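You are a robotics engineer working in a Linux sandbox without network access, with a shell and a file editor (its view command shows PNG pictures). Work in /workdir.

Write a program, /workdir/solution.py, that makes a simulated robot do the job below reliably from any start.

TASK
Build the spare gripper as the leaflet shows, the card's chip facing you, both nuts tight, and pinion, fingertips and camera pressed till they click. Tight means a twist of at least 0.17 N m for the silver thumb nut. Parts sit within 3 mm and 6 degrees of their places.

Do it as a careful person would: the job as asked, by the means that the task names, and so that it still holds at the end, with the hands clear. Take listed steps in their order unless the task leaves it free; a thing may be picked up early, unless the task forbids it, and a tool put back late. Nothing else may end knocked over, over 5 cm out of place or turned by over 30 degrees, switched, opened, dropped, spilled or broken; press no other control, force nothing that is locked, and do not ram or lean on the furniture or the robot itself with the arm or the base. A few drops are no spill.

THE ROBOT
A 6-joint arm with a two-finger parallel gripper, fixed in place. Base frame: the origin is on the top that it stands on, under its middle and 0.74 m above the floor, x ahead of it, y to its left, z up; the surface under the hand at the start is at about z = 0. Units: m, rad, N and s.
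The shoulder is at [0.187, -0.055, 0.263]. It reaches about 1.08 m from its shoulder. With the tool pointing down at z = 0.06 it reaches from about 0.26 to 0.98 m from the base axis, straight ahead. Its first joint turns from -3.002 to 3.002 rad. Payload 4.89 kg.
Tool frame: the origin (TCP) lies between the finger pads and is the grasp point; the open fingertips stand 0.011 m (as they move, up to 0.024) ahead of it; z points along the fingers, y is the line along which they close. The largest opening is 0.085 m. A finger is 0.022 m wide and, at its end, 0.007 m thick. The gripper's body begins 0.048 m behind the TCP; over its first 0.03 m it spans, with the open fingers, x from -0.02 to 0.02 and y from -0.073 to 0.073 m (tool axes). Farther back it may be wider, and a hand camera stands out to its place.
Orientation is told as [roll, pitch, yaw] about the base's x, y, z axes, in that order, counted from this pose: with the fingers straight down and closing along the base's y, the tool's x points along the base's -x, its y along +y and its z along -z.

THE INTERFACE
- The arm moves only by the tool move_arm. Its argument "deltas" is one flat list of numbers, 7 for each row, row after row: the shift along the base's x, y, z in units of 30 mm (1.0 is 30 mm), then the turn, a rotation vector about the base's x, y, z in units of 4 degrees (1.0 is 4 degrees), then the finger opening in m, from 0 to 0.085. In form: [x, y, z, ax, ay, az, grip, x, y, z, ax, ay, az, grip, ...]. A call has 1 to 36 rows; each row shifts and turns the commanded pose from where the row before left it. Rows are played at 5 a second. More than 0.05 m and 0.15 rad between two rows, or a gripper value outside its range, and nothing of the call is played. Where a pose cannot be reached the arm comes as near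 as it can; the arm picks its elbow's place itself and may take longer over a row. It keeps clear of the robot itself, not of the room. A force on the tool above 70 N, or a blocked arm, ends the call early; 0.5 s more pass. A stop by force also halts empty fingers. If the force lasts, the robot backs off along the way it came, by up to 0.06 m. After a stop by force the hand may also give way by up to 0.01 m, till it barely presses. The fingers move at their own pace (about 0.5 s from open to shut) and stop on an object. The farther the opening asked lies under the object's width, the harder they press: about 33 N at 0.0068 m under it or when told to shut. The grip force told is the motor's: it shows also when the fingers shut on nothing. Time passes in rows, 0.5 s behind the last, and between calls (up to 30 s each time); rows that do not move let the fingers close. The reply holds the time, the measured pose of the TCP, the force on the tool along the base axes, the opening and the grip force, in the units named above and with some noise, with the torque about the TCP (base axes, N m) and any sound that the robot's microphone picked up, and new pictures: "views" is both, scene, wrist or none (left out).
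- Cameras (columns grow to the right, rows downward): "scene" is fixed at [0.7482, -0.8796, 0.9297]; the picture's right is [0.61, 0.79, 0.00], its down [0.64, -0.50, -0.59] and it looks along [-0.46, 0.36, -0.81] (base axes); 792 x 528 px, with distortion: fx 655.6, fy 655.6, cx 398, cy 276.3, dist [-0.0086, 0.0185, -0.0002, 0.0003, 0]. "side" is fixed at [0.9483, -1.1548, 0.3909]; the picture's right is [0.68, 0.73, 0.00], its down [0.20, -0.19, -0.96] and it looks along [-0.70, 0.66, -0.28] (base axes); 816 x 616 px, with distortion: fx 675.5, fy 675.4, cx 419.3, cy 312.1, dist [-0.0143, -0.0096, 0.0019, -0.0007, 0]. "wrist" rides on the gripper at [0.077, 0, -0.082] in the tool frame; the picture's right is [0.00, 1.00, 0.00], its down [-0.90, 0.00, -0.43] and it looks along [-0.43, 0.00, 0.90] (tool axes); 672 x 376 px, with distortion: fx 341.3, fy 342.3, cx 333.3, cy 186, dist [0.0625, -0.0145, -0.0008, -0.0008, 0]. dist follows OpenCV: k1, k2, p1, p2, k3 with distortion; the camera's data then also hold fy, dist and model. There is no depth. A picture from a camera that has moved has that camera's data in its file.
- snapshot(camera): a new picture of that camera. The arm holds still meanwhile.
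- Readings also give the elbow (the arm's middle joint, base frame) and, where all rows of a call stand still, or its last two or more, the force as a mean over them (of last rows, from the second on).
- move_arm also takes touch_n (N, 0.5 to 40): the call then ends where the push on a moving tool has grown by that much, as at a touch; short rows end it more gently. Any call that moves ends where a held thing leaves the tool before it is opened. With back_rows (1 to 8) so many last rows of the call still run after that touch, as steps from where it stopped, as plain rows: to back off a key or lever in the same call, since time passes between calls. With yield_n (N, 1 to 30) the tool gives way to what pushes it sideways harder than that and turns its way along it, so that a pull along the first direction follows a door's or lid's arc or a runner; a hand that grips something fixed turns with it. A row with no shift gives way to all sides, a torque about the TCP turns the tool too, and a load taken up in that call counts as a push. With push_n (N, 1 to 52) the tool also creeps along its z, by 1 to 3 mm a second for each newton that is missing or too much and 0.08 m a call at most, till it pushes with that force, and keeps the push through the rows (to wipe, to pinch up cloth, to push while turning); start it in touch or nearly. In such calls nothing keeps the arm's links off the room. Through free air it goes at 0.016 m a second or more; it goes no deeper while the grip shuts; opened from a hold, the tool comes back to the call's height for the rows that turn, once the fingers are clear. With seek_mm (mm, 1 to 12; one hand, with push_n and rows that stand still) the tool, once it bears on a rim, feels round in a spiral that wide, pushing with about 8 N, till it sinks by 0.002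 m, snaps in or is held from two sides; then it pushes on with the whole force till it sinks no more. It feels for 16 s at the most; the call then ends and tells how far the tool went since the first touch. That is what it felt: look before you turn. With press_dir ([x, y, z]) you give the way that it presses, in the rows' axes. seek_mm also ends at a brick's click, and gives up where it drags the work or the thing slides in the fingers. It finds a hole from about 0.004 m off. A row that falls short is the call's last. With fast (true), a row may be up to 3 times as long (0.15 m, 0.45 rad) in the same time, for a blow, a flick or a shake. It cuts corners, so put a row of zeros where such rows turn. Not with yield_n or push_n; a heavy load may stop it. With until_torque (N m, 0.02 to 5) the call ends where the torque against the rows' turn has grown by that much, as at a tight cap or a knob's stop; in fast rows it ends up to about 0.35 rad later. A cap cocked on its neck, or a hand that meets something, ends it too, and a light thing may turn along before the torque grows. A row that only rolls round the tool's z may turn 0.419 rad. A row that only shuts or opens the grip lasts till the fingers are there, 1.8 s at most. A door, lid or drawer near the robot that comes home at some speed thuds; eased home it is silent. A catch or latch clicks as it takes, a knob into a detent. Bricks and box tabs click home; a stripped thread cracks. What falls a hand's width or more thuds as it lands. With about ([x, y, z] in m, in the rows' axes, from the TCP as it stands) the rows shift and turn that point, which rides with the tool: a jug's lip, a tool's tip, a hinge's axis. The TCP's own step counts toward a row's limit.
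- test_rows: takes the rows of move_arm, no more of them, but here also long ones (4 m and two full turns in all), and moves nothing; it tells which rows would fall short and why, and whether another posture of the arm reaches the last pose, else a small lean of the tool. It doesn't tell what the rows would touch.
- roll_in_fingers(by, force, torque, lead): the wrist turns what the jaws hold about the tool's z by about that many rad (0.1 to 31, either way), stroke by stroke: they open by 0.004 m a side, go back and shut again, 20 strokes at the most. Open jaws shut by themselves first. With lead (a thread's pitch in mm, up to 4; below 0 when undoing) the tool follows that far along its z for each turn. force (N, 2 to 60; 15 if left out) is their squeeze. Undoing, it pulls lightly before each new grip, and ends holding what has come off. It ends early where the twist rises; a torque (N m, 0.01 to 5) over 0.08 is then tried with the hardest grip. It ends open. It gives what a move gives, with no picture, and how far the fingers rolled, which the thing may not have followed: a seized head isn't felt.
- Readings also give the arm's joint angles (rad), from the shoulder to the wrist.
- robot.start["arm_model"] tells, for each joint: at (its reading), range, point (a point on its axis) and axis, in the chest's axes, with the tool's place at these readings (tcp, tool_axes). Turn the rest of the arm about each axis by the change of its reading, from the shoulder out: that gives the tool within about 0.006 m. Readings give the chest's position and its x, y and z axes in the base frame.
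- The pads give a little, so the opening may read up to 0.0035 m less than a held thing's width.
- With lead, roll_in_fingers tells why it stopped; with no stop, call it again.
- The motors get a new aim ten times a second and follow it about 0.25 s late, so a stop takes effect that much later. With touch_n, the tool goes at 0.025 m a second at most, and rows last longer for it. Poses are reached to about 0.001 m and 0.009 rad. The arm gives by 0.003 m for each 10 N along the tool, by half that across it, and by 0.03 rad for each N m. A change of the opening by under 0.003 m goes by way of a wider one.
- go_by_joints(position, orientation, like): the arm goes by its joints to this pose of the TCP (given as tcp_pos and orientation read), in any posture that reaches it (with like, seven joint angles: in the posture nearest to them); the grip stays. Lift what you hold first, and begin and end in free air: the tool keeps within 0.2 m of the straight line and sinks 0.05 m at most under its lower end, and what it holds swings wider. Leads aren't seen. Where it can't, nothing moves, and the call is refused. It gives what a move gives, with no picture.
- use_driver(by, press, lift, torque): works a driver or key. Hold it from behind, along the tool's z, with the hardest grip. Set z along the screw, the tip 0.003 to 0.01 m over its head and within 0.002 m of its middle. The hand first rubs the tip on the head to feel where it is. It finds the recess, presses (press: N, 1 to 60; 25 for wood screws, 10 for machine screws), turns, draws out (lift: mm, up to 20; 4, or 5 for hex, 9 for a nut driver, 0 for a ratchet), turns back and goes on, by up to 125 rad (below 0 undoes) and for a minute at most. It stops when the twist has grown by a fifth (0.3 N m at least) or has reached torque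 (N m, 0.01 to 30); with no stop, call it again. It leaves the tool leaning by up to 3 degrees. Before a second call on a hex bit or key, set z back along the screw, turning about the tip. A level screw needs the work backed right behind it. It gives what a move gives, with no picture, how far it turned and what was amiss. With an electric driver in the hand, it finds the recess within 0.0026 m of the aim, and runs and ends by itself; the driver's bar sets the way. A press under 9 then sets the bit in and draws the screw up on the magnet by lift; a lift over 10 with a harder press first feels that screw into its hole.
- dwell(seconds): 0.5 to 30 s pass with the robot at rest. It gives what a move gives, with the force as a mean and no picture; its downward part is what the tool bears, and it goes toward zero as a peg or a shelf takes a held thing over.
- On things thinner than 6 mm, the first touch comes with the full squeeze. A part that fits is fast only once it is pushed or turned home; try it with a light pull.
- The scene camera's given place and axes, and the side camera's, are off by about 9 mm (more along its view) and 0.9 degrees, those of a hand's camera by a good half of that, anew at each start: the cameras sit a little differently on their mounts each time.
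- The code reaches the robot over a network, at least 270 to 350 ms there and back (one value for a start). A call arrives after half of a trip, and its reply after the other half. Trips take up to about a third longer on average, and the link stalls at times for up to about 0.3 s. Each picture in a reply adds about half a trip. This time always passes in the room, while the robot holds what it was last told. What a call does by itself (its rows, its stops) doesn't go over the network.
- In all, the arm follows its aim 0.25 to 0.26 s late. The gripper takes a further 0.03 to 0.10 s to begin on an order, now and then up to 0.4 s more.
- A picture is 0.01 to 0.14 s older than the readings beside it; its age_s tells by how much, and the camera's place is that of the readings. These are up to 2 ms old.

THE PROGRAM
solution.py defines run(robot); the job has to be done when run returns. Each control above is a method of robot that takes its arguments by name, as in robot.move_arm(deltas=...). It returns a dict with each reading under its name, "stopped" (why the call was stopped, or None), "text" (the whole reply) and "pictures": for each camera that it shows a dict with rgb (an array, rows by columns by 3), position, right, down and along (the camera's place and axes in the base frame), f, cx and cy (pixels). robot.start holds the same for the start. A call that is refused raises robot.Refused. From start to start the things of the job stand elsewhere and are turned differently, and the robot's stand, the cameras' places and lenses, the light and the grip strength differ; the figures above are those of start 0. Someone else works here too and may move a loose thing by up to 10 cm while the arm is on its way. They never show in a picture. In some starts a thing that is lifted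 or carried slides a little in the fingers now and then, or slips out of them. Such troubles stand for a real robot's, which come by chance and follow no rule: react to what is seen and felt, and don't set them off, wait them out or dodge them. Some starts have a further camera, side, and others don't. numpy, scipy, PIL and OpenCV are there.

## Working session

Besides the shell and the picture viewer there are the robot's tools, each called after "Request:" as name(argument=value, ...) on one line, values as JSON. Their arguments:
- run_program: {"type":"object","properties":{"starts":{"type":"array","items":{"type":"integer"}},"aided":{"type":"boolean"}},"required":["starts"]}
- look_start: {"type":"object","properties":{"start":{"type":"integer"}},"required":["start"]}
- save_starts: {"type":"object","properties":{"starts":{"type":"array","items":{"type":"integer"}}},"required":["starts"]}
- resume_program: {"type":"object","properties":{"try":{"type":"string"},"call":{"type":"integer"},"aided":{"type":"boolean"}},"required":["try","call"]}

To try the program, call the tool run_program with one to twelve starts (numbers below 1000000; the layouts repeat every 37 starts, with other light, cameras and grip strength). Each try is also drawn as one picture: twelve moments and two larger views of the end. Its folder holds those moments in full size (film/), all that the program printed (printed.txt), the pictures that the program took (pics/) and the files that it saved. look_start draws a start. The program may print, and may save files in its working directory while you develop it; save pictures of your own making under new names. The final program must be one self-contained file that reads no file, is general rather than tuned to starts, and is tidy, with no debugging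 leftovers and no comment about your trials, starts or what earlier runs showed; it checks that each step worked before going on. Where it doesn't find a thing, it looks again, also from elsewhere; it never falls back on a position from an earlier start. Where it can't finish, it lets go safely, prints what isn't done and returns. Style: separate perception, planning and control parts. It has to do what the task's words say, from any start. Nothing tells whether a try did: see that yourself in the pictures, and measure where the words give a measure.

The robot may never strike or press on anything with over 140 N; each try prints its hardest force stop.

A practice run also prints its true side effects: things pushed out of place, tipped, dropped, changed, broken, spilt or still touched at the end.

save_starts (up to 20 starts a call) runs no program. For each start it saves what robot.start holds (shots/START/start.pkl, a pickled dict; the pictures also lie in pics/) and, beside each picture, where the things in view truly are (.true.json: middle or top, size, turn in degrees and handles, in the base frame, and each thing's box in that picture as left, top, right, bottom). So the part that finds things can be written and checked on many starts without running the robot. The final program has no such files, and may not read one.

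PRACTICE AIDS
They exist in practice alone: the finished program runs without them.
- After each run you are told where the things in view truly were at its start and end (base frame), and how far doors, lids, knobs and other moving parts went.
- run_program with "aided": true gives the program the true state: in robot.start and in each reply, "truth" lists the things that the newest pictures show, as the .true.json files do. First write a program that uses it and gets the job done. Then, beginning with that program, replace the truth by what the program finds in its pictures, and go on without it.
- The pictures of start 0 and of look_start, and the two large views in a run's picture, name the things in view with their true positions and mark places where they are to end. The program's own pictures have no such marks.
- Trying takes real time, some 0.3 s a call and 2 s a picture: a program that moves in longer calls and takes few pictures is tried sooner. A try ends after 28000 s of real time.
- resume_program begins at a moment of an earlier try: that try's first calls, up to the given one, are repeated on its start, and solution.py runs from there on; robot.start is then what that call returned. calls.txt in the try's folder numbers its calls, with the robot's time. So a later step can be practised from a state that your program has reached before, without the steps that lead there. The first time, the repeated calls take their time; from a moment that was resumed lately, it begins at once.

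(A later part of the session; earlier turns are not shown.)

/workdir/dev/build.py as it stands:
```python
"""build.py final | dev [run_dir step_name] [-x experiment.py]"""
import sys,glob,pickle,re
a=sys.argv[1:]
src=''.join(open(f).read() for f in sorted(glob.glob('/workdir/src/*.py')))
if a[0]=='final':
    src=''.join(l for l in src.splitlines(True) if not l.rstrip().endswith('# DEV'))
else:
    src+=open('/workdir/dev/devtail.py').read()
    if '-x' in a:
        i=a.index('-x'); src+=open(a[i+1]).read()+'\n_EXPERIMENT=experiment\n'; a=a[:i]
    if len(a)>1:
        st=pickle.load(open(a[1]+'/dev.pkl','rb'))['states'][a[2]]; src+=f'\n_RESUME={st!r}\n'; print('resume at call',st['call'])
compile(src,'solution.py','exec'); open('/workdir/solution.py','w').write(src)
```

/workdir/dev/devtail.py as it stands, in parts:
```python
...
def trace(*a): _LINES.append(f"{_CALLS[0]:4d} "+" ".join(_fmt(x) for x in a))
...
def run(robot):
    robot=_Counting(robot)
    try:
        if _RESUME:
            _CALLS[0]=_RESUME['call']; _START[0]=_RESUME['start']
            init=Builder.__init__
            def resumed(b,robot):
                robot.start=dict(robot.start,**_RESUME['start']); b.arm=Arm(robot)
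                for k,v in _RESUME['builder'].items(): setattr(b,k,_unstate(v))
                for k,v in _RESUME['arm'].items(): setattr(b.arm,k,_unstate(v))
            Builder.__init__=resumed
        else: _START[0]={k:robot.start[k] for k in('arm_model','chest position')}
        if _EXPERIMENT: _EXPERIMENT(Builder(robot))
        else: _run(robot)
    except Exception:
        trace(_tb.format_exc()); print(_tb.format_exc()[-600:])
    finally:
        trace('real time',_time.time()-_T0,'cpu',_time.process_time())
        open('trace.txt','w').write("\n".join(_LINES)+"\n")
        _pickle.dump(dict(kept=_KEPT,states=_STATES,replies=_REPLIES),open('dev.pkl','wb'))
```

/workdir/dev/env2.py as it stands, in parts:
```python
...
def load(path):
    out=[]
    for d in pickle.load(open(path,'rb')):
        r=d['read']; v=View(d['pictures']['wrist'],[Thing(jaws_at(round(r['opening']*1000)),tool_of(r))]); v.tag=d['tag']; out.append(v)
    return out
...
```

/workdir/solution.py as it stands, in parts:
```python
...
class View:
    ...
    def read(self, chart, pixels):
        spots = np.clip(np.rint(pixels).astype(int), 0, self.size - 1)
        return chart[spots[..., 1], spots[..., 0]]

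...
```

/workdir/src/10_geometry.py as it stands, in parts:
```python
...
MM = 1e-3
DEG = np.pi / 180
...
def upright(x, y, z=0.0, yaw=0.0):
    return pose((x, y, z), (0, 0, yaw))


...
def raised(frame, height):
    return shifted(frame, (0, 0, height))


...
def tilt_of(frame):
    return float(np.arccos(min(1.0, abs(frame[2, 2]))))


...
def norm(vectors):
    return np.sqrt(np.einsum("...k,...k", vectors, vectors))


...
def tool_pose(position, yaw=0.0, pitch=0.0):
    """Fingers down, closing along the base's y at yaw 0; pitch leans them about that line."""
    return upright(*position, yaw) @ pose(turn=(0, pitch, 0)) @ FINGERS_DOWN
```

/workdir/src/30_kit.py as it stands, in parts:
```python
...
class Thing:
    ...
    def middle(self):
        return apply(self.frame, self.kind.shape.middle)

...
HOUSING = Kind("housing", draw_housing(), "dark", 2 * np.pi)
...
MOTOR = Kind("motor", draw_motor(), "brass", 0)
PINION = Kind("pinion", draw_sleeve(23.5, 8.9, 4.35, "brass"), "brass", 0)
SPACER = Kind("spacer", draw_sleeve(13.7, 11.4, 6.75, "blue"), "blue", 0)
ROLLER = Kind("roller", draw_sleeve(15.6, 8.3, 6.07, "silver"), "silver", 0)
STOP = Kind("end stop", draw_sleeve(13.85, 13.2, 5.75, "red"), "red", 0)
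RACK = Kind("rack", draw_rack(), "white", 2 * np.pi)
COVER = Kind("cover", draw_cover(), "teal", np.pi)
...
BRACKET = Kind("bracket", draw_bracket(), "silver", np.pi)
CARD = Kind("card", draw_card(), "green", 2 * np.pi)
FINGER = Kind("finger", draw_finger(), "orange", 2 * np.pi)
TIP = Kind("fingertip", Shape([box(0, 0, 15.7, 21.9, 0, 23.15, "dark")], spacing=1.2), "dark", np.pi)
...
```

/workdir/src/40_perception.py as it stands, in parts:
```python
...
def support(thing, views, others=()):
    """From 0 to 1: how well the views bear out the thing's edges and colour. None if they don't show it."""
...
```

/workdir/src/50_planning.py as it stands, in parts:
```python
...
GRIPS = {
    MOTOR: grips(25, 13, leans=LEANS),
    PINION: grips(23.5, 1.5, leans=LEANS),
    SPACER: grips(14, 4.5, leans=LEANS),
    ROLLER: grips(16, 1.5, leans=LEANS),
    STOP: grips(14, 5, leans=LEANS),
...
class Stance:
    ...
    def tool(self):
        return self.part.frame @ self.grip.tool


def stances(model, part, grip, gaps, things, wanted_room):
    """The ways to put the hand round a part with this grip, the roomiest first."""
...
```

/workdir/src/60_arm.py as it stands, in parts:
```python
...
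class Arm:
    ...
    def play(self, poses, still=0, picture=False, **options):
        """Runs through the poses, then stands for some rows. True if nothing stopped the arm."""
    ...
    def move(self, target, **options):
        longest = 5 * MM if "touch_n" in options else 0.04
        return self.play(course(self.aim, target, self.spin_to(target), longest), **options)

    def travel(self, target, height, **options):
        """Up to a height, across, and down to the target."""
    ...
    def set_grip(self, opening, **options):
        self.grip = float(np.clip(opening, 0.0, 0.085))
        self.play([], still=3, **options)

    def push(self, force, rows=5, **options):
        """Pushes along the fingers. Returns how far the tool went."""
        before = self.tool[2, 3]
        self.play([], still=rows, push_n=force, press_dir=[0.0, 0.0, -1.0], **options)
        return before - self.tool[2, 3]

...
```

View /workdir/tmp/a.png

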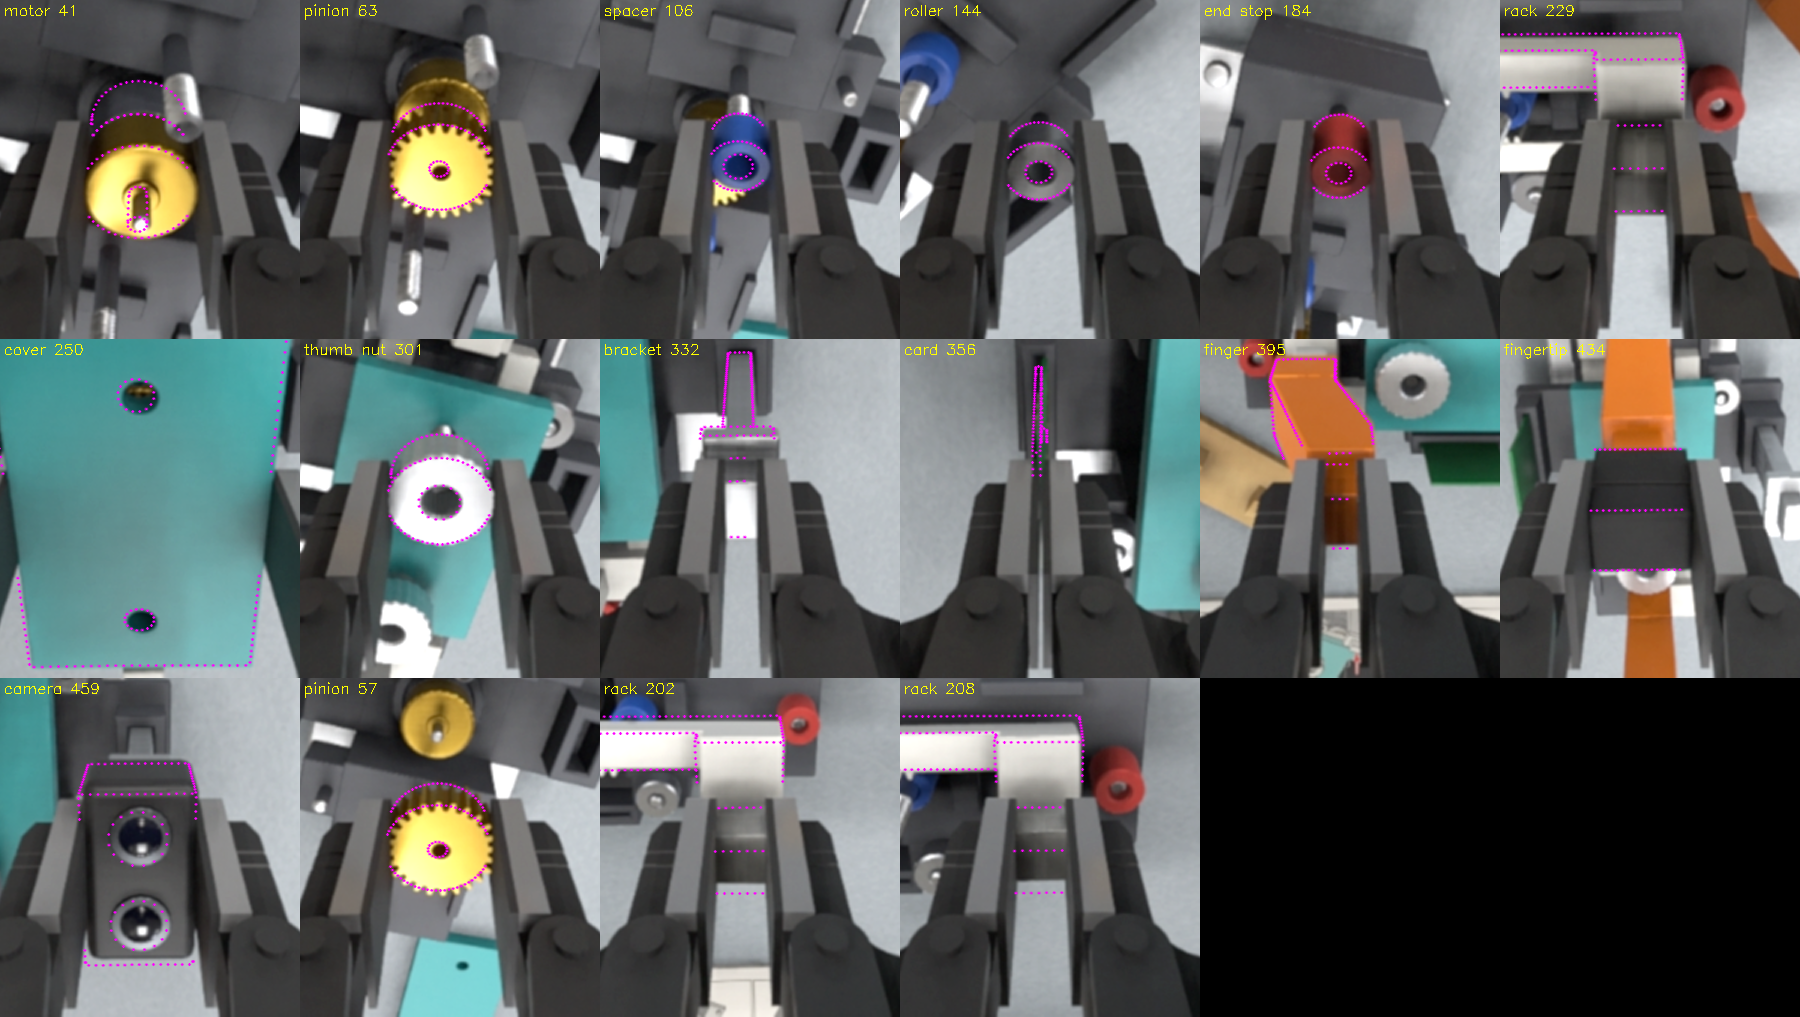

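```bash
cd /workdir
sed -i "s/trace('real time',_time.time()-_T0,'cpu',_time.process_time())/trace('real time',_time.time()-_T0,'cpu',_time.process_time(),'rss',__import__('resource').getrusage(0).ru_maxrss\/\/1024)/" dev/devtail.py
cat > dev/ex_slip.py <<'EOF'
def experiment(b):
    NAMES={'gear motor':MOTOR,'teal cover plate':COVER,'blue spacer':SPACER,'steel roller':ROLLER,'red end stop':STOP,'toothed rack':RACK,'orange finger':FINGER,'green circuit card':CARD,'camera bracket':BRACKET,'brass pinion':PINION,'rubber fingertip':TIP}
    arm=b.arm; tr=arm.robot.start['truth']
    if isinstance(tr,dict): tr=tr.get('things',tr)
    things=[Thing(NAMES[t['name']],upright(*t['centre'][:2],t['foot_top_z'][0],t['yaw']*DEG)) for t in tr if t['name'] in NAMES]
    housing=Thing(HOUSING,upright(0.27,-0.49))
    todo=[t for t in things if t.kind not in(CARD,BRACKET) and t.middle[0]>0.225 and 0.38<norm(t.middle[:2])<0.92]
    arm.travel(tool_pose((0.35,-0.5,0.34),-80*DEG),0.34)
    for part in (todo*3)[:18]:
        g=[g for g in GRIPS[part.kind] if tilt_of(g.tool)<0.01]
        st=sorted([s for x in g for s in stances(arm.model,part,x,[6*MM],[t for t in things if t is not part]+[housing],8*MM)],key=lambda s:-s.merit)
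        if not st or getattr(part,'gone',0): continue
        s=st[0]; arm.grip=s.opening
        arm.travel(raised(s.tool,0.03),0.16); arm.move(s.tool,touch_n=8); arm.set_grip(0.0); z0=arm.tool[2,3]
        if arm.opening<s.grip.width-3*MM:
            trace('EMPTY',part.kind.name); part.gone=1; arm.set_grip(s.opening); continue
        t0=arm.reply['time']; ok=True
        over=raised(s.tool,0); over[:3,3]=(0.27,-0.49,0.165); up=raised(s.tool,0.165-s.tool[2,3])
        for tag,target in (('lift',up),('carry',over),('lower',raised(over,-0.01)),('back',up),('down',raised(s.tool,0.012))):
            arm.move(target)
            if arm.reply['stopped'] or arm.opening<s.grip.width-3*MM:
                trace('SLIP',part.kind.name,tag,arm.reply['time']-t0,arm.tool[:3,3]*1000,arm.opening*1000); ok=False; break
        if not ok:
            part.gone=1; arm.play([],still=5,views='both'); continue
        arm.move(raised(s.tool,-0.003),touch_n=2); arm.push(3)
        trace('CARRIED',part.kind.name,(arm.tool[2,3]-z0)*1000); arm.set_grip(s.opening); arm.move(raised(arm.aim,0.04))
EOF
python3 dev/build.py dev -x dev/ex_slip.py
```

```text
(no output)
```

Request:
run_program(starts=[1,6,11,14,17,20,23,26], aided=true)

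```text
start 1: the program ran to its end; ended at 6 s after 1 calls; force stops 0; side effects: none; picture: runs/016_start1/film.png
truly, at the start (base frame, m): gear motor middle [0.391, -0.633, 0.019], turned 86.0 degrees; teal cover plate middle [0.337, -0.741, 0.004], turned 105.0 degrees; blue spacer middle [0.432, -0.815, 0.006], turned 85.0 degrees; steel roller middle [0.273, -0.874, 0.005], turned 120.0 degrees; red end stop middle [0.378, -0.152, 0.007], turned 86.0 degrees; toothed rack middle [0.252, -0.739, 0.016], turned 98.0 degrees; orange finger middle [0.275, -0.339, 0.037], turned 73.0 degrees; blue spacer middle [0.39, -0.825, 0.006], turned 58.0 degrees; steel roller middle [0.289, -0.928, 0.005], turned 79.0 degrees; red end stop middle [0.401, -0.093, 0.007], turned 123.0 degrees; toothed rack middle [0.177, -0.688, 0.016], turned 80.0 degrees; orange finger middle [0.288, -0.269, 0.037], turned 88.0 degrees; green circuit card middle [0.189, -0.312, 0.031], turned 119.0 degrees; camera bracket middle [0.152, -0.247, 0.045], turned 119.0 degrees; brass pinion middle [0.423, -0.746, 0.005], turned 121.0 degrees; rubber fingertip middle [0.357, -0.35, 0.012], turned 64.0 degrees
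truly, at the end (base frame, m): gear motor middle [0.391, -0.633, 0.019], turned 86.0 degrees; teal cover plate middle [0.337, -0.741, 0.004], turned 105.0 degrees; blue spacer middle [0.432, -0.815, 0.006], turned 85.0 degrees; steel roller middle [0.273, -0.874, 0.005], turned 120.0 degrees; red end stop middle [0.378, -0.152, 0.007], turned 86.0 degrees; toothed rack middle [0.252, -0.739, 0.016], turned 98.0 degrees; orange finger middle [0.275, -0.339, 0.037], turned 73.0 degrees; blue spacer middle [0.39, -0.825, 0.006], turned 58.0 degrees; steel roller middle [0.289, -0.928, 0.005], turned 79.0 degrees; red end stop middle [0.401, -0.093, 0.007], turned 123.0 degrees; toothed rack middle [0.177, -0.688, 0.016], turned 80.0 degrees; orange finger middle [0.288, -0.269, 0.037], turned 88.0 degrees; green circuit card middle [0.189, -0.312, 0.031], turned 119.0 degrees; camera bracket middle [0.152, -0.247, 0.045], turned 119.0 degrees; brass pinion middle [0.423, -0.746, 0.005], turned 121.0 degrees; rubber fingertip middle [0.357, -0.35, 0.012], turned 64.0 degrees
  ~~~~~~~~~~^^^^^^^^^^^^^^^^^^^^^^^^^^^^^^^^^^^^^^^^^^^^^^^
  File "solution.py", line 980, in _note
    trace_reply(reply)  # DEV
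    ~~~~~~~~~~~^^^^^^^
  File "solution.py", line 1333, in trace_reply
    ex=[l[:230] for l in r['text'].split('\n') if not l.startswith(_PLAIN) or (l.startswith('stopped in row','hardest press','stops so far') and 'as much as was asked' not in l)]
                                                                               ~~~~~~~~~~~~^^^^^^^^^^^^^^^^^^^^^^^^^^^^^^^^^^^^^^^^^^^^^^^^^
TypeError: slice indices must be integers or None or have an __index__ method

start 6: the program ran to its end; ended at 6 s after 1 calls; force stops 0; side effects: none; picture: runs/016_start6/film.png
truly, at the start (base frame, m): gear motor middle [0.383, -0.579, 0.019], turned 74.0 degrees; teal cover plate middle [0.328, -0.687, 0.004], turned 92.0 degrees; blue spacer middle [0.387, -0.692, 0.006], turned 51.0 degrees; steel roller middle [0.461, -0.705, 0.005], turned 107.0 degrees; red end stop middle [0.449, -0.319, 0.007], turned 116.0 degrees; toothed rack middle [0.241, -0.757, 0.016], turned 85.0 degrees; orange finger middle [0.372, -0.378, 0.037], turned 91.0 degrees; blue spacer middle [0.415, -0.795, 0.006], turned 121.0 degrees; steel roller middle [0.364, -0.836, 0.005], turned 128.0 degrees; red end stop middle [0.378, -0.058, 0.007], turned 101.0 degrees; toothed rack middle [0.106, -0.725, 0.016], turned 115.0 degrees; orange finger middle [0.265, -0.362, 0.037], turned 54.0 degrees; green circuit card middle [0.145, -0.402, 0.031], turned 57.0 degrees; camera bracket middle [0.185, -0.338, 0.045], turned 57.0 degrees; brass pinion middle [0.418, -0.748, 0.005], turned 103.0 degrees; rubber fingertip middle [0.258, -0.275, 0.012], turned 115.0 degrees
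truly, at the end (base frame, m): gear motor middle [0.383, -0.579, 0.019], turned 74.0 degrees; teal cover plate middle [0.328, -0.687, 0.004], turned 92.0 degrees; blue spacer middle [0.387, -0.692, 0.006], turned 51.0 degrees; steel roller middle [0.461, -0.705, 0.005], turned 107.0 degrees; red end stop middle [0.449, -0.319, 0.007], turned 116.0 degrees; toothed rack middle [0.241, -0.757, 0.016], turned 85.0 degrees; orange finger middle [0.372, -0.378, 0.037], turned 91.0 degrees; blue spacer middle [0.415, -0.795, 0.006], turned 121.0 degrees; steel roller middle [0.364, -0.836, 0.005], turned 128.0 degrees; red end stop middle [0.378, -0.058, 0.007], turned 101.0 degrees; toothed rack middle [0.106, -0.725, 0.016], turned 115.0 degrees; orange finger middle [0.265, -0.362, 0.037], turned 54.0 degrees; green circuit card middle [0.145, -0.402, 0.031], turned 57.0 degrees; camera bracket middle [0.185, -0.338, 0.045], turned 57.0 degrees; brass pinion middle [0.418, -0.748, 0.005], turned 103.0 degrees; rubber fingertip middle [0.258, -0.275, 0.012], turned 115.0 degrees
  ~~~~~~~~~~^^^^^^^^^^^^^^^^^^^^^^^^^^^^^^^^^^^^^^^^^^^^^^^
  File "solution.py", line 980, in _note
    trace_reply(reply)  # DEV
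    ~~~~~~~~~~~^^^^^^^
  File "solution.py", line 1333, in trace_reply
    ex=[l[:230] for l in r['text'].split('\n') if not l.startswith(_PLAIN) or (l.startswith('stopped in row','hardest press','stops so far') and 'as much as was asked' not in l)]
                                                                               ~~~~~~~~~~~~^^^^^^^^^^^^^^^^^^^^^^^^^^^^^^^^^^^^^^^^^^^^^^^^^
TypeError: slice indices must be integers or None or have an __index__ method

start 11: the program ran to its end; ended at 6 s after 1 calls; force stops 0; side effects: none; picture: runs/016_start11/film.png
truly, at the start (base frame, m): gear motor middle [0.329, -0.588, 0.019], turned 128.0 degrees; teal cover plate middle [0.331, -0.691, 0.004], turned 78.0 degrees; blue spacer middle [0.391, -0.79, 0.006], turned 117.0 degrees; steel roller middle [0.476, -0.766, 0.005], turned 85.0 degrees; red end stop middle [0.35, -0.262, 0.007], turned 116.0 degrees; toothed rack middle [0.234, -0.781, 0.016], turned 94.0 degrees; orange finger middle [0.19, -0.394, 0.037], turned 85.0 degrees; blue spacer middle [0.289, -0.865, 0.006], turned 80.0 degrees; steel roller middle [0.329, -0.902, 0.005], turned 128.0 degrees; red end stop middle [0.417, -0.236, 0.007], turned 90.0 degrees; toothed rack middle [0.125, -0.746, 0.016], turned 122.0 degrees; orange finger middle [0.286, -0.228, 0.037], turned 110.0 degrees; green circuit card middle [0.146, -0.311, 0.031], turned 81.0 degrees; camera bracket middle [0.156, -0.237, 0.045], turned 81.0 degrees; brass pinion middle [0.423, -0.689, 0.005], turned 73.0 degrees; rubber fingertip middle [0.444, -0.452, 0.012], turned 60.0 degrees
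truly, at the end (base frame, m): gear motor middle [0.329, -0.588, 0.019], turned 128.0 degrees; teal cover plate middle [0.331, -0.691, 0.004], turned 78.0 degrees; blue spacer middle [0.391, -0.79, 0.006], turned 117.0 degrees; steel roller middle [0.476, -0.766, 0.005], turned 85.0 degrees; red end stop middle [0.35, -0.262, 0.007], turned 116.0 degrees; toothed rack middle [0.234, -0.781, 0.016], turned 94.0 degrees; orange finger middle [0.19, -0.394, 0.037], turned 85.0 degrees; blue spacer middle [0.289, -0.865, 0.006], turned 80.0 degrees; steel roller middle [0.329, -0.902, 0.005], turned 128.0 degrees; red end stop middle [0.417, -0.236, 0.007], turned 90.0 degrees; toothed rack middle [0.125, -0.746, 0.016], turned 122.0 degrees; orange finger middle [0.286, -0.228, 0.037], turned 110.0 degrees; green circuit card middle [0.146, -0.311, 0.031], turned 81.0 degrees; camera bracket middle [0.156, -0.237, 0.045], turned 81.0 degrees; brass pinion middle [0.423, -0.689, 0.005], turned 73.0 degrees; rubber fingertip middle [0.444, -0.452, 0.012], turned 60.0 degrees
  ~~~~~~~~~~^^^^^^^^^^^^^^^^^^^^^^^^^^^^^^^^^^^^^^^^^^^^^^^
  File "solution.py", line 980, in _note
    trace_reply(reply)  # DEV
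    ~~~~~~~~~~~^^^^^^^
  File "solution.py", line 1333, in trace_reply
    ex=[l[:230] for l in r['text'].split('\n') if not l.startswith(_PLAIN) or (l.startswith('stopped in row','hardest press','stops so far') and 'as much as was asked' not in l)]
                                                                               ~~~~~~~~~~~~^^^^^^^^^^^^^^^^^^^^^^^^^^^^^^^^^^^^^^^^^^^^^^^^^
TypeError: slice indices must be integers or None or have an __index__ method

start 14: the program ran to its end; ended at 7 s after 1 calls; force stops 0; side effects: none; picture: runs/016_start14/film.png
truly, at the start (base frame, m): gear motor middle [0.463, -0.662, 0.019], turned 96.0 degrees; teal cover plate middle [0.32, -0.714, 0.004], turned 93.0 degrees; blue spacer middle [0.447, -0.733, 0.006], turned 66.0 degrees; steel roller middle [0.33, -0.827, 0.005], turned 102.0 degrees; red end stop middle [0.446, -0.169, 0.007], turned 98.0 degrees; toothed rack middle [0.236, -0.787, 0.016], turned 91.0 degrees; orange finger middle [0.317, -0.388, 0.037], turned 66.0 degrees; blue spacer middle [0.445, -0.837, 0.006], turned 107.0 degrees; steel roller middle [0.412, -0.902, 0.005], turned 103.0 degrees; red end stop middle [0.396, -0.074, 0.007], turned 116.0 degrees; toothed rack middle [0.172, -0.789, 0.016], turned 102.0 degrees; orange finger middle [0.212, -0.352, 0.037], turned 115.0 degrees; green circuit card middle [0.179, -0.26, 0.031], turned 82.0 degrees; camera bracket middle [0.188, -0.186, 0.045], turned 82.0 degrees; brass pinion middle [0.395, -0.747, 0.005], turned 128.0 degrees; rubber fingertip middle [0.387, -0.322, 0.012], turned 81.0 degrees
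truly, at the end (base frame, m): gear motor middle [0.463, -0.662, 0.019], turned 96.0 degrees; teal cover plate middle [0.32, -0.714, 0.004], turned 93.0 degrees; blue spacer middle [0.447, -0.733, 0.006], turned 66.0 degrees; steel roller middle [0.33, -0.827, 0.005], turned 102.0 degrees; red end stop middle [0.446, -0.169, 0.007], turned 98.0 degrees; toothed rack middle [0.236, -0.787, 0.016], turned 91.0 degrees; orange finger middle [0.317, -0.388, 0.037], turned 66.0 degrees; blue spacer middle [0.445, -0.837, 0.006], turned 107.0 degrees; steel roller middle [0.412, -0.902, 0.005], turned 103.0 degrees; red end stop middle [0.396, -0.074, 0.007], turned 116.0 degrees; toothed rack middle [0.172, -0.789, 0.016], turned 102.0 degrees; orange finger middle [0.212, -0.352, 0.037], turned 115.0 degrees; green circuit card middle [0.179, -0.26, 0.031], turned 82.0 degrees; camera bracket middle [0.188, -0.186, 0.045], turned 82.0 degrees; brass pinion middle [0.395, -0.747, 0.005], turned 128.0 degrees; rubber fingertip middle [0.387, -0.322, 0.012], turned 81.0 degrees
  ~~~~~~~~~~^^^^^^^^^^^^^^^^^^^^^^^^^^^^^^^^^^^^^^^^^^^^^^^
  File "solution.py", line 980, in _note
    trace_reply(reply)  # DEV
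    ~~~~~~~~~~~^^^^^^^
  File "solution.py", line 1333, in trace_reply
    ex=[l[:230] for l in r['text'].split('\n') if not l.startswith(_PLAIN) or (l.startswith('stopped in row','hardest press','stops so far') and 'as much as was asked' not in l)]
                                                                               ~~~~~~~~~~~~^^^^^^^^^^^^^^^^^^^^^^^^^^^^^^^^^^^^^^^^^^^^^^^^^
TypeError: slice indices must be integers or None or have an __index__ method

start 17: the program ran to its end; ended at 8 s after 1 calls; force stops 0; side effects: none; picture: runs/016_start17/film.png
truly, at the start (base frame, m): gear motor middle [0.367, -0.591, 0.018], turned 107.0 degrees; teal cover plate middle [0.348, -0.686, 0.004], turned 116.0 degrees; blue spacer middle [0.469, -0.794, 0.006], turned 102.0 degrees; steel roller middle [0.273, -0.813, 0.004], turned 121.0 degrees; red end stop middle [0.387, -0.265, 0.007], turned 115.0 degrees; toothed rack middle [0.243, -0.695, 0.015], turned 79.0 degrees; orange finger middle [0.234, -0.372, 0.036], turned 94.0 degrees; blue spacer middle [0.299, -0.869, 0.006], turned 85.0 degrees; steel roller middle [0.305, -0.922, 0.004], turned 65.0 degrees; red end stop middle [0.445, -0.219, 0.007], turned 127.0 degrees; toothed rack middle [0.099, -0.738, 0.015], turned 80.0 degrees; orange finger middle [0.286, -0.241, 0.036], turned 98.0 degrees; green circuit card middle [0.169, -0.266, 0.031], turned 92.0 degrees; camera bracket middle [0.166, -0.191, 0.044], turned 92.0 degrees; brass pinion middle [0.315, -0.771, 0.004], turned 81.0 degrees; rubber fingertip middle [0.248, -0.311, 0.012], turned 65.0 degrees
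truly, at the end (base frame, m): gear motor middle [0.367, -0.591, 0.018], turned 107.0 degrees; teal cover plate middle [0.348, -0.686, 0.004], turned 116.0 degrees; blue spacer middle [0.469, -0.794, 0.006], turned 102.0 degrees; steel roller middle [0.273, -0.813, 0.004], turned 121.0 degrees; red end stop middle [0.387, -0.265, 0.007], turned 115.0 degrees; toothed rack middle [0.243, -0.695, 0.015], turned 79.0 degrees; orange finger middle [0.234, -0.372, 0.036], turned 94.0 degrees; blue spacer middle [0.299, -0.869, 0.006], turned 85.0 degrees; steel roller middle [0.305, -0.922, 0.004], turned 65.0 degrees; red end stop middle [0.445, -0.219, 0.007], turned 127.0 degrees; toothed rack middle [0.099, -0.738, 0.015], turned 80.0 degrees; orange finger middle [0.286, -0.241, 0.036], turned 98.0 degrees; green circuit card middle [0.169, -0.266, 0.031], turned 92.0 degrees; camera bracket middle [0.166, -0.191, 0.044], turned 92.0 degrees; brass pinion middle [0.315, -0.771, 0.004], turned 81.0 degrees; rubber fingertip middle [0.248, -0.311, 0.012], turned 65.0 degrees
  ~~~~~~~~~~^^^^^^^^^^^^^^^^^^^^^^^^^^^^^^^^^^^^^^^^^^^^^^^
  File "solution.py", line 980, in _note
    trace_reply(reply)  # DEV
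    ~~~~~~~~~~~^^^^^^^
  File "solution.py", line 1333, in trace_reply
    ex=[l[:230] for l in r['text'].split('\n') if not l.startswith(_PLAIN) or (l.startswith('stopped in row','hardest press','stops so far') and 'as much as was asked' not in l)]
                                                                               ~~~~~~~~~~~~^^^^^^^^^^^^^^^^^^^^^^^^^^^^^^^^^^^^^^^^^^^^^^^^^
TypeError: slice indices must be integers or None or have an __index__ method

start 20: the program ran to its end; ended at 8 s after 1 calls; force stops 0; side effects: none; picture: runs/016_start20/film.png
truly, at the start (base frame, m): gear motor middle [0.374, -0.6, 0.019], turned 54.0 degrees; teal cover plate middle [0.331, -0.685, 0.004], turned 94.0 degrees; blue spacer middle [0.356, -0.758, 0.006], turned 54.0 degrees; steel roller middle [0.246, -0.811, 0.005], turned 85.0 degrees; red end stop middle [0.423, -0.161, 0.007], turned 84.0 degrees; toothed rack middle [0.237, -0.732, 0.016], turned 111.0 degrees; orange finger middle [0.302, -0.362, 0.037], turned 106.0 degrees; blue spacer middle [0.426, -0.778, 0.006], turned 107.0 degrees; steel roller middle [0.476, -0.797, 0.005], turned 77.0 degrees; red end stop middle [0.387, -0.233, 0.007], turned 72.0 degrees; toothed rack middle [0.208, -0.721, 0.016], turned 113.0 degrees; orange finger middle [0.306, -0.197, 0.037], turned 110.0 degrees; green circuit card middle [0.196, -0.336, 0.031], turned 83.0 degrees; camera bracket middle [0.204, -0.261, 0.045], turned 83.0 degrees; brass pinion middle [0.472, -0.613, 0.005], turned 82.0 degrees; rubber fingertip middle [0.4, -0.379, 0.012], turned 53.0 degrees
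truly, at the end (base frame, m): gear motor middle [0.374, -0.6, 0.019], turned 54.0 degrees; teal cover plate middle [0.331, -0.685, 0.004], turned 94.0 degrees; blue spacer middle [0.356, -0.758, 0.006], turned 54.0 degrees; steel roller middle [0.246, -0.811, 0.005], turned 85.0 degrees; red end stop middle [0.423, -0.161, 0.007], turned 84.0 degrees; toothed rack middle [0.237, -0.732, 0.016], turned 111.0 degrees; orange finger middle [0.302, -0.362, 0.037], turned 106.0 degrees; blue spacer middle [0.426, -0.778, 0.006], turned 107.0 degrees; steel roller middle [0.476, -0.797, 0.005], turned 77.0 degrees; red end stop middle [0.387, -0.233, 0.007], turned 72.0 degrees; toothed rack middle [0.208, -0.721, 0.016], turned 113.0 degrees; orange finger middle [0.306, -0.197, 0.037], turned 110.0 degrees; green circuit card middle [0.196, -0.336, 0.031], turned 83.0 degrees; camera bracket middle [0.204, -0.261, 0.045], turned 83.0 degrees; brass pinion middle [0.472, -0.613, 0.005], turned 82.0 degrees; rubber fingertip middle [0.4, -0.379, 0.012], turned 53.0 degrees
  ~~~~~~~~~~^^^^^^^^^^^^^^^^^^^^^^^^^^^^^^^^^^^^^^^^^^^^^^^
  File "solution.py", line 980, in _note
    trace_reply(reply)  # DEV
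    ~~~~~~~~~~~^^^^^^^
  File "solution.py", line 1333, in trace_reply
    ex=[l[:230] for l in r['text'].split('\n') if not l.startswith(_PLAIN) or (l.startswith('stopped in row','hardest press','stops so far') and 'as much as was asked' not in l)]
                                                                               ~~~~~~~~~~~~^^^^^^^^^^^^^^^^^^^^^^^^^^^^^^^^^^^^^^^^^^^^^^^^^
TypeError: slice indices must be integers or None or have an __index__ method

start 23: the program ran to its end; ended at 6 s after 1 calls; force stops 0; side effects: none; picture: runs/016_start23/film.png
truly, at the start (base frame, m): gear motor middle [0.449, -0.551, 0.019], turned 71.0 degrees; teal cover plate middle [0.348, -0.741, 0.004], turned 108.0 degrees; blue spacer middle [0.47, -0.719, 0.006], turned 89.0 degrees; steel roller middle [0.29, -0.835, 0.005], turned 96.0 degrees; red end stop middle [0.458, -0.212, 0.007], turned 118.0 degrees; toothed rack middle [0.234, -0.659, 0.016], turned 98.0 degrees; orange finger middle [0.26, -0.303, 0.037], turned 75.0 degrees; blue spacer middle [0.329, -0.828, 0.006], turned 69.0 degrees; steel roller middle [0.348, -0.864, 0.005], turned 54.0 degrees; red end stop middle [0.413, -0.098, 0.007], turned 71.0 degrees; toothed rack middle [0.168, -0.789, 0.016], turned 87.0 degrees; orange finger middle [0.277, -0.229, 0.037], turned 114.0 degrees; green circuit card middle [0.197, -0.312, 0.031], turned 89.0 degrees; camera bracket middle [0.196, -0.237, 0.045], turned 89.0 degrees; brass pinion middle [0.433, -0.696, 0.005], turned 74.0 degrees; rubber fingertip middle [0.439, -0.394, 0.012], turned 64.0 degrees
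truly, at the end (base frame, m): gear motor middle [0.449, -0.551, 0.019], turned 71.0 degrees; teal cover plate middle [0.348, -0.741, 0.004], turned 108.0 degrees; blue spacer middle [0.47, -0.719, 0.006], turned 89.0 degrees; steel roller middle [0.29, -0.835, 0.005], turned 96.0 degrees; red end stop middle [0.458, -0.212, 0.007], turned 118.0 degrees; toothed rack middle [0.234, -0.659, 0.016], turned 98.0 degrees; orange finger middle [0.26, -0.303, 0.037], turned 75.0 degrees; blue spacer middle [0.329, -0.828, 0.006], turned 69.0 degrees; steel roller middle [0.348, -0.864, 0.005], turned 54.0 degrees; red end stop middle [0.413, -0.098, 0.007], turned 71.0 degrees; toothed rack middle [0.168, -0.789, 0.016], turned 87.0 degrees; orange finger middle [0.277, -0.229, 0.037], turned 114.0 degrees; green circuit card middle [0.197, -0.312, 0.031], turned 89.0 degrees; camera bracket middle [0.196, -0.237, 0.045], turned 89.0 degrees; brass pinion middle [0.433, -0.696, 0.005], turned 74.0 degrees; rubber fingertip middle [0.439, -0.394, 0.012], turned 64.0 degrees
  ~~~~~~~~~~^^^^^^^^^^^^^^^^^^^^^^^^^^^^^^^^^^^^^^^^^^^^^^^
  File "solution.py", line 980, in _note
    trace_reply(reply)  # DEV
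    ~~~~~~~~~~~^^^^^^^
  File "solution.py", line 1333, in trace_reply
    ex=[l[:230] for l in r['text'].split('\n') if not l.startswith(_PLAIN) or (l.startswith('stopped in row','hardest press','stops so far') and 'as much as was asked' not in l)]
                                                                               ~~~~~~~~~~~~^^^^^^^^^^^^^^^^^^^^^^^^^^^^^^^^^^^^^^^^^^^^^^^^^
TypeError: slice indices must be integers or None or have an __index__ method

start 26: the program ran to its end; ended at 6 s after 1 calls; force stops 0; side effects: none; picture: runs/016_start26/film.png
truly, at the start (base frame, m): gear motor middle [0.383, -0.529, 0.019], turned 117.0 degrees; teal cover plate middle [0.35, -0.694, 0.004], turned 102.0 degrees; blue spacer middle [0.396, -0.771, 0.006], turned 91.0 degrees; steel roller middle [0.358, -0.823, 0.005], turned 122.0 degrees; red end stop middle [0.484, -0.319, 0.007], turned 94.0 degrees; toothed rack middle [0.236, -0.741, 0.016], turned 90.0 degrees; orange finger middle [0.284, -0.355, 0.037], turned 75.0 degrees; blue spacer middle [0.328, -0.903, 0.006], turned 108.0 degrees; steel roller middle [0.299, -0.858, 0.005], turned 87.0 degrees; red end stop middle [0.469, -0.159, 0.007], turned 59.0 degrees; toothed rack middle [0.155, -0.71, 0.016], turned 114.0 degrees; orange finger middle [0.25, -0.236, 0.037], turned 91.0 degrees; green circuit card middle [0.174, -0.316, 0.031], turned 76.0 degrees; camera bracket middle [0.191, -0.243, 0.045], turned 76.0 degrees; brass pinion middle [0.466, -0.635, 0.005], turned 64.0 degrees; rubber fingertip middle [0.329, -0.298, 0.012], turned 123.0 degrees
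truly, at the end (base frame, m): gear motor middle [0.383, -0.529, 0.019], turned 117.0 degrees; teal cover plate middle [0.35, -0.694, 0.004], turned 102.0 degrees; blue spacer middle [0.396, -0.771, 0.006], turned 91.0 degrees; steel roller middle [0.358, -0.823, 0.005], turned 122.0 degrees; red end stop middle [0.484, -0.319, 0.007], turned 94.0 degrees; toothed rack middle [0.236, -0.741, 0.016], turned 90.0 degrees; orange finger middle [0.284, -0.355, 0.037], turned 75.0 degrees; blue spacer middle [0.328, -0.903, 0.006], turned 108.0 degrees; steel roller middle [0.299, -0.858, 0.005], turned 87.0 degrees; red end stop middle [0.469, -0.159, 0.007], turned 59.0 degrees; toothed rack middle [0.155, -0.71, 0.016], turned 114.0 degrees; orange finger middle [0.25, -0.236, 0.037], turned 91.0 degrees; green circuit card middle [0.174, -0.316, 0.031], turned 76.0 degrees; camera bracket middle [0.191, -0.243, 0.045], turned 76.0 degrees; brass pinion middle [0.466, -0.635, 0.005], turned 64.0 degrees; rubber fingertip middle [0.329, -0.298, 0.012], turned 123.0 degrees
  ~~~~~~~~~~^^^^^^^^^^^^^^^^^^^^^^^^^^^^^^^^^^^^^^^^^^^^^^^
  File "solution.py", line 980, in _note
    trace_reply(reply)  # DEV
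    ~~~~~~~~~~~^^^^^^^
  File "solution.py", line 1333, in trace_reply
    ex=[l[:230] for l in r['text'].split('\n') if not l.startswith(_PLAIN) or (l.startswith('stopped in row','hardest press','stops so far') and 'as much as was asked' not in l)]
                                                                               ~~~~~~~~~~~~^^^^^^^^^^^^^^^^^^^^^^^^^^^^^^^^^^^^^^^^^^^^^^^^^
TypeError: slice indices must be integers or None or have an __index__ method
```

```bash
cd /workdir && sed -i "s/l.startswith('stopped in row','hardest press','stops so far')/l.startswith('stopped in row')/" dev/devtail.py && grep -n "_PLAIN=" dev/devtail.py | cut -c100-300 && rm -rf runs/016_* && python3 dev/build.py dev -x dev/ex_slip.py && cat > dev/mock0.py <<'EOF'
"""Kinematic smoke test of solution.py: no pictures but the start's."""
import sys,pickle,json,os,numpy as np
os.chdir('/workdir/tmp'); ns={}; exec(open('/workdir/solution.py').read(),ns); R=ns['Rotation']
class Robot:
    class Refused(Exception): pass
    def __init__(s,n):
        s.start=pickle.load(open(f'/workdir/shots/{n}/start.pkl','rb')); s.start['truth']=json.load(open(f'/workdir/shots/{n}/pics/000_scene.true.json'))['things']; s.r=dict(s.start)
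    def move_arm(s,deltas,**k):
        r=dict(s.r); p=np.array(r['tcp_pos']); q=R.from_euler('xyz',r['orientation'])
        for row in np.reshape(deltas,(-1,7)): p=p+row[:3]*.03; q=R.from_rotvec(np.radians(row[3:6]*4))*q
        r.update(tcp_pos=list(p),orientation=list(q.as_euler('xyz')),opening=row[6] or 0.024,stopped=None,text='time: 1\nstopped in row 1: x\nheard: snap'); s.r=r; return r
    def test_rows(s,deltas): return {'text':'every row is in reach'}
ns['run'](Robot(int(sys.argv[1]))); os.system("grep -v heard trace.txt | tail -8 | cut -c1-150")
EOF
export OMP_NUM_THREADS=1 OPENBLAS_NUM_THREADS=1; timeout 300 python3 dev/mock0.py 1
```

```text
'elbow','chest position','chest axes','mean force','joints allow','stopped in row','hardest press','stops so far')
 112 CARRIED pinion -3.00
 125 CARRIED fingertip -3.00
 138 CARRIED motor -3.00
 151 CARRIED roller -3.00
 164 CARRIED end stop -3.00
 177 CARRIED finger -3.00
 190 CARRIED spacer -3.00
 192 real time 4.63 cpu 5.40 rss 102
```

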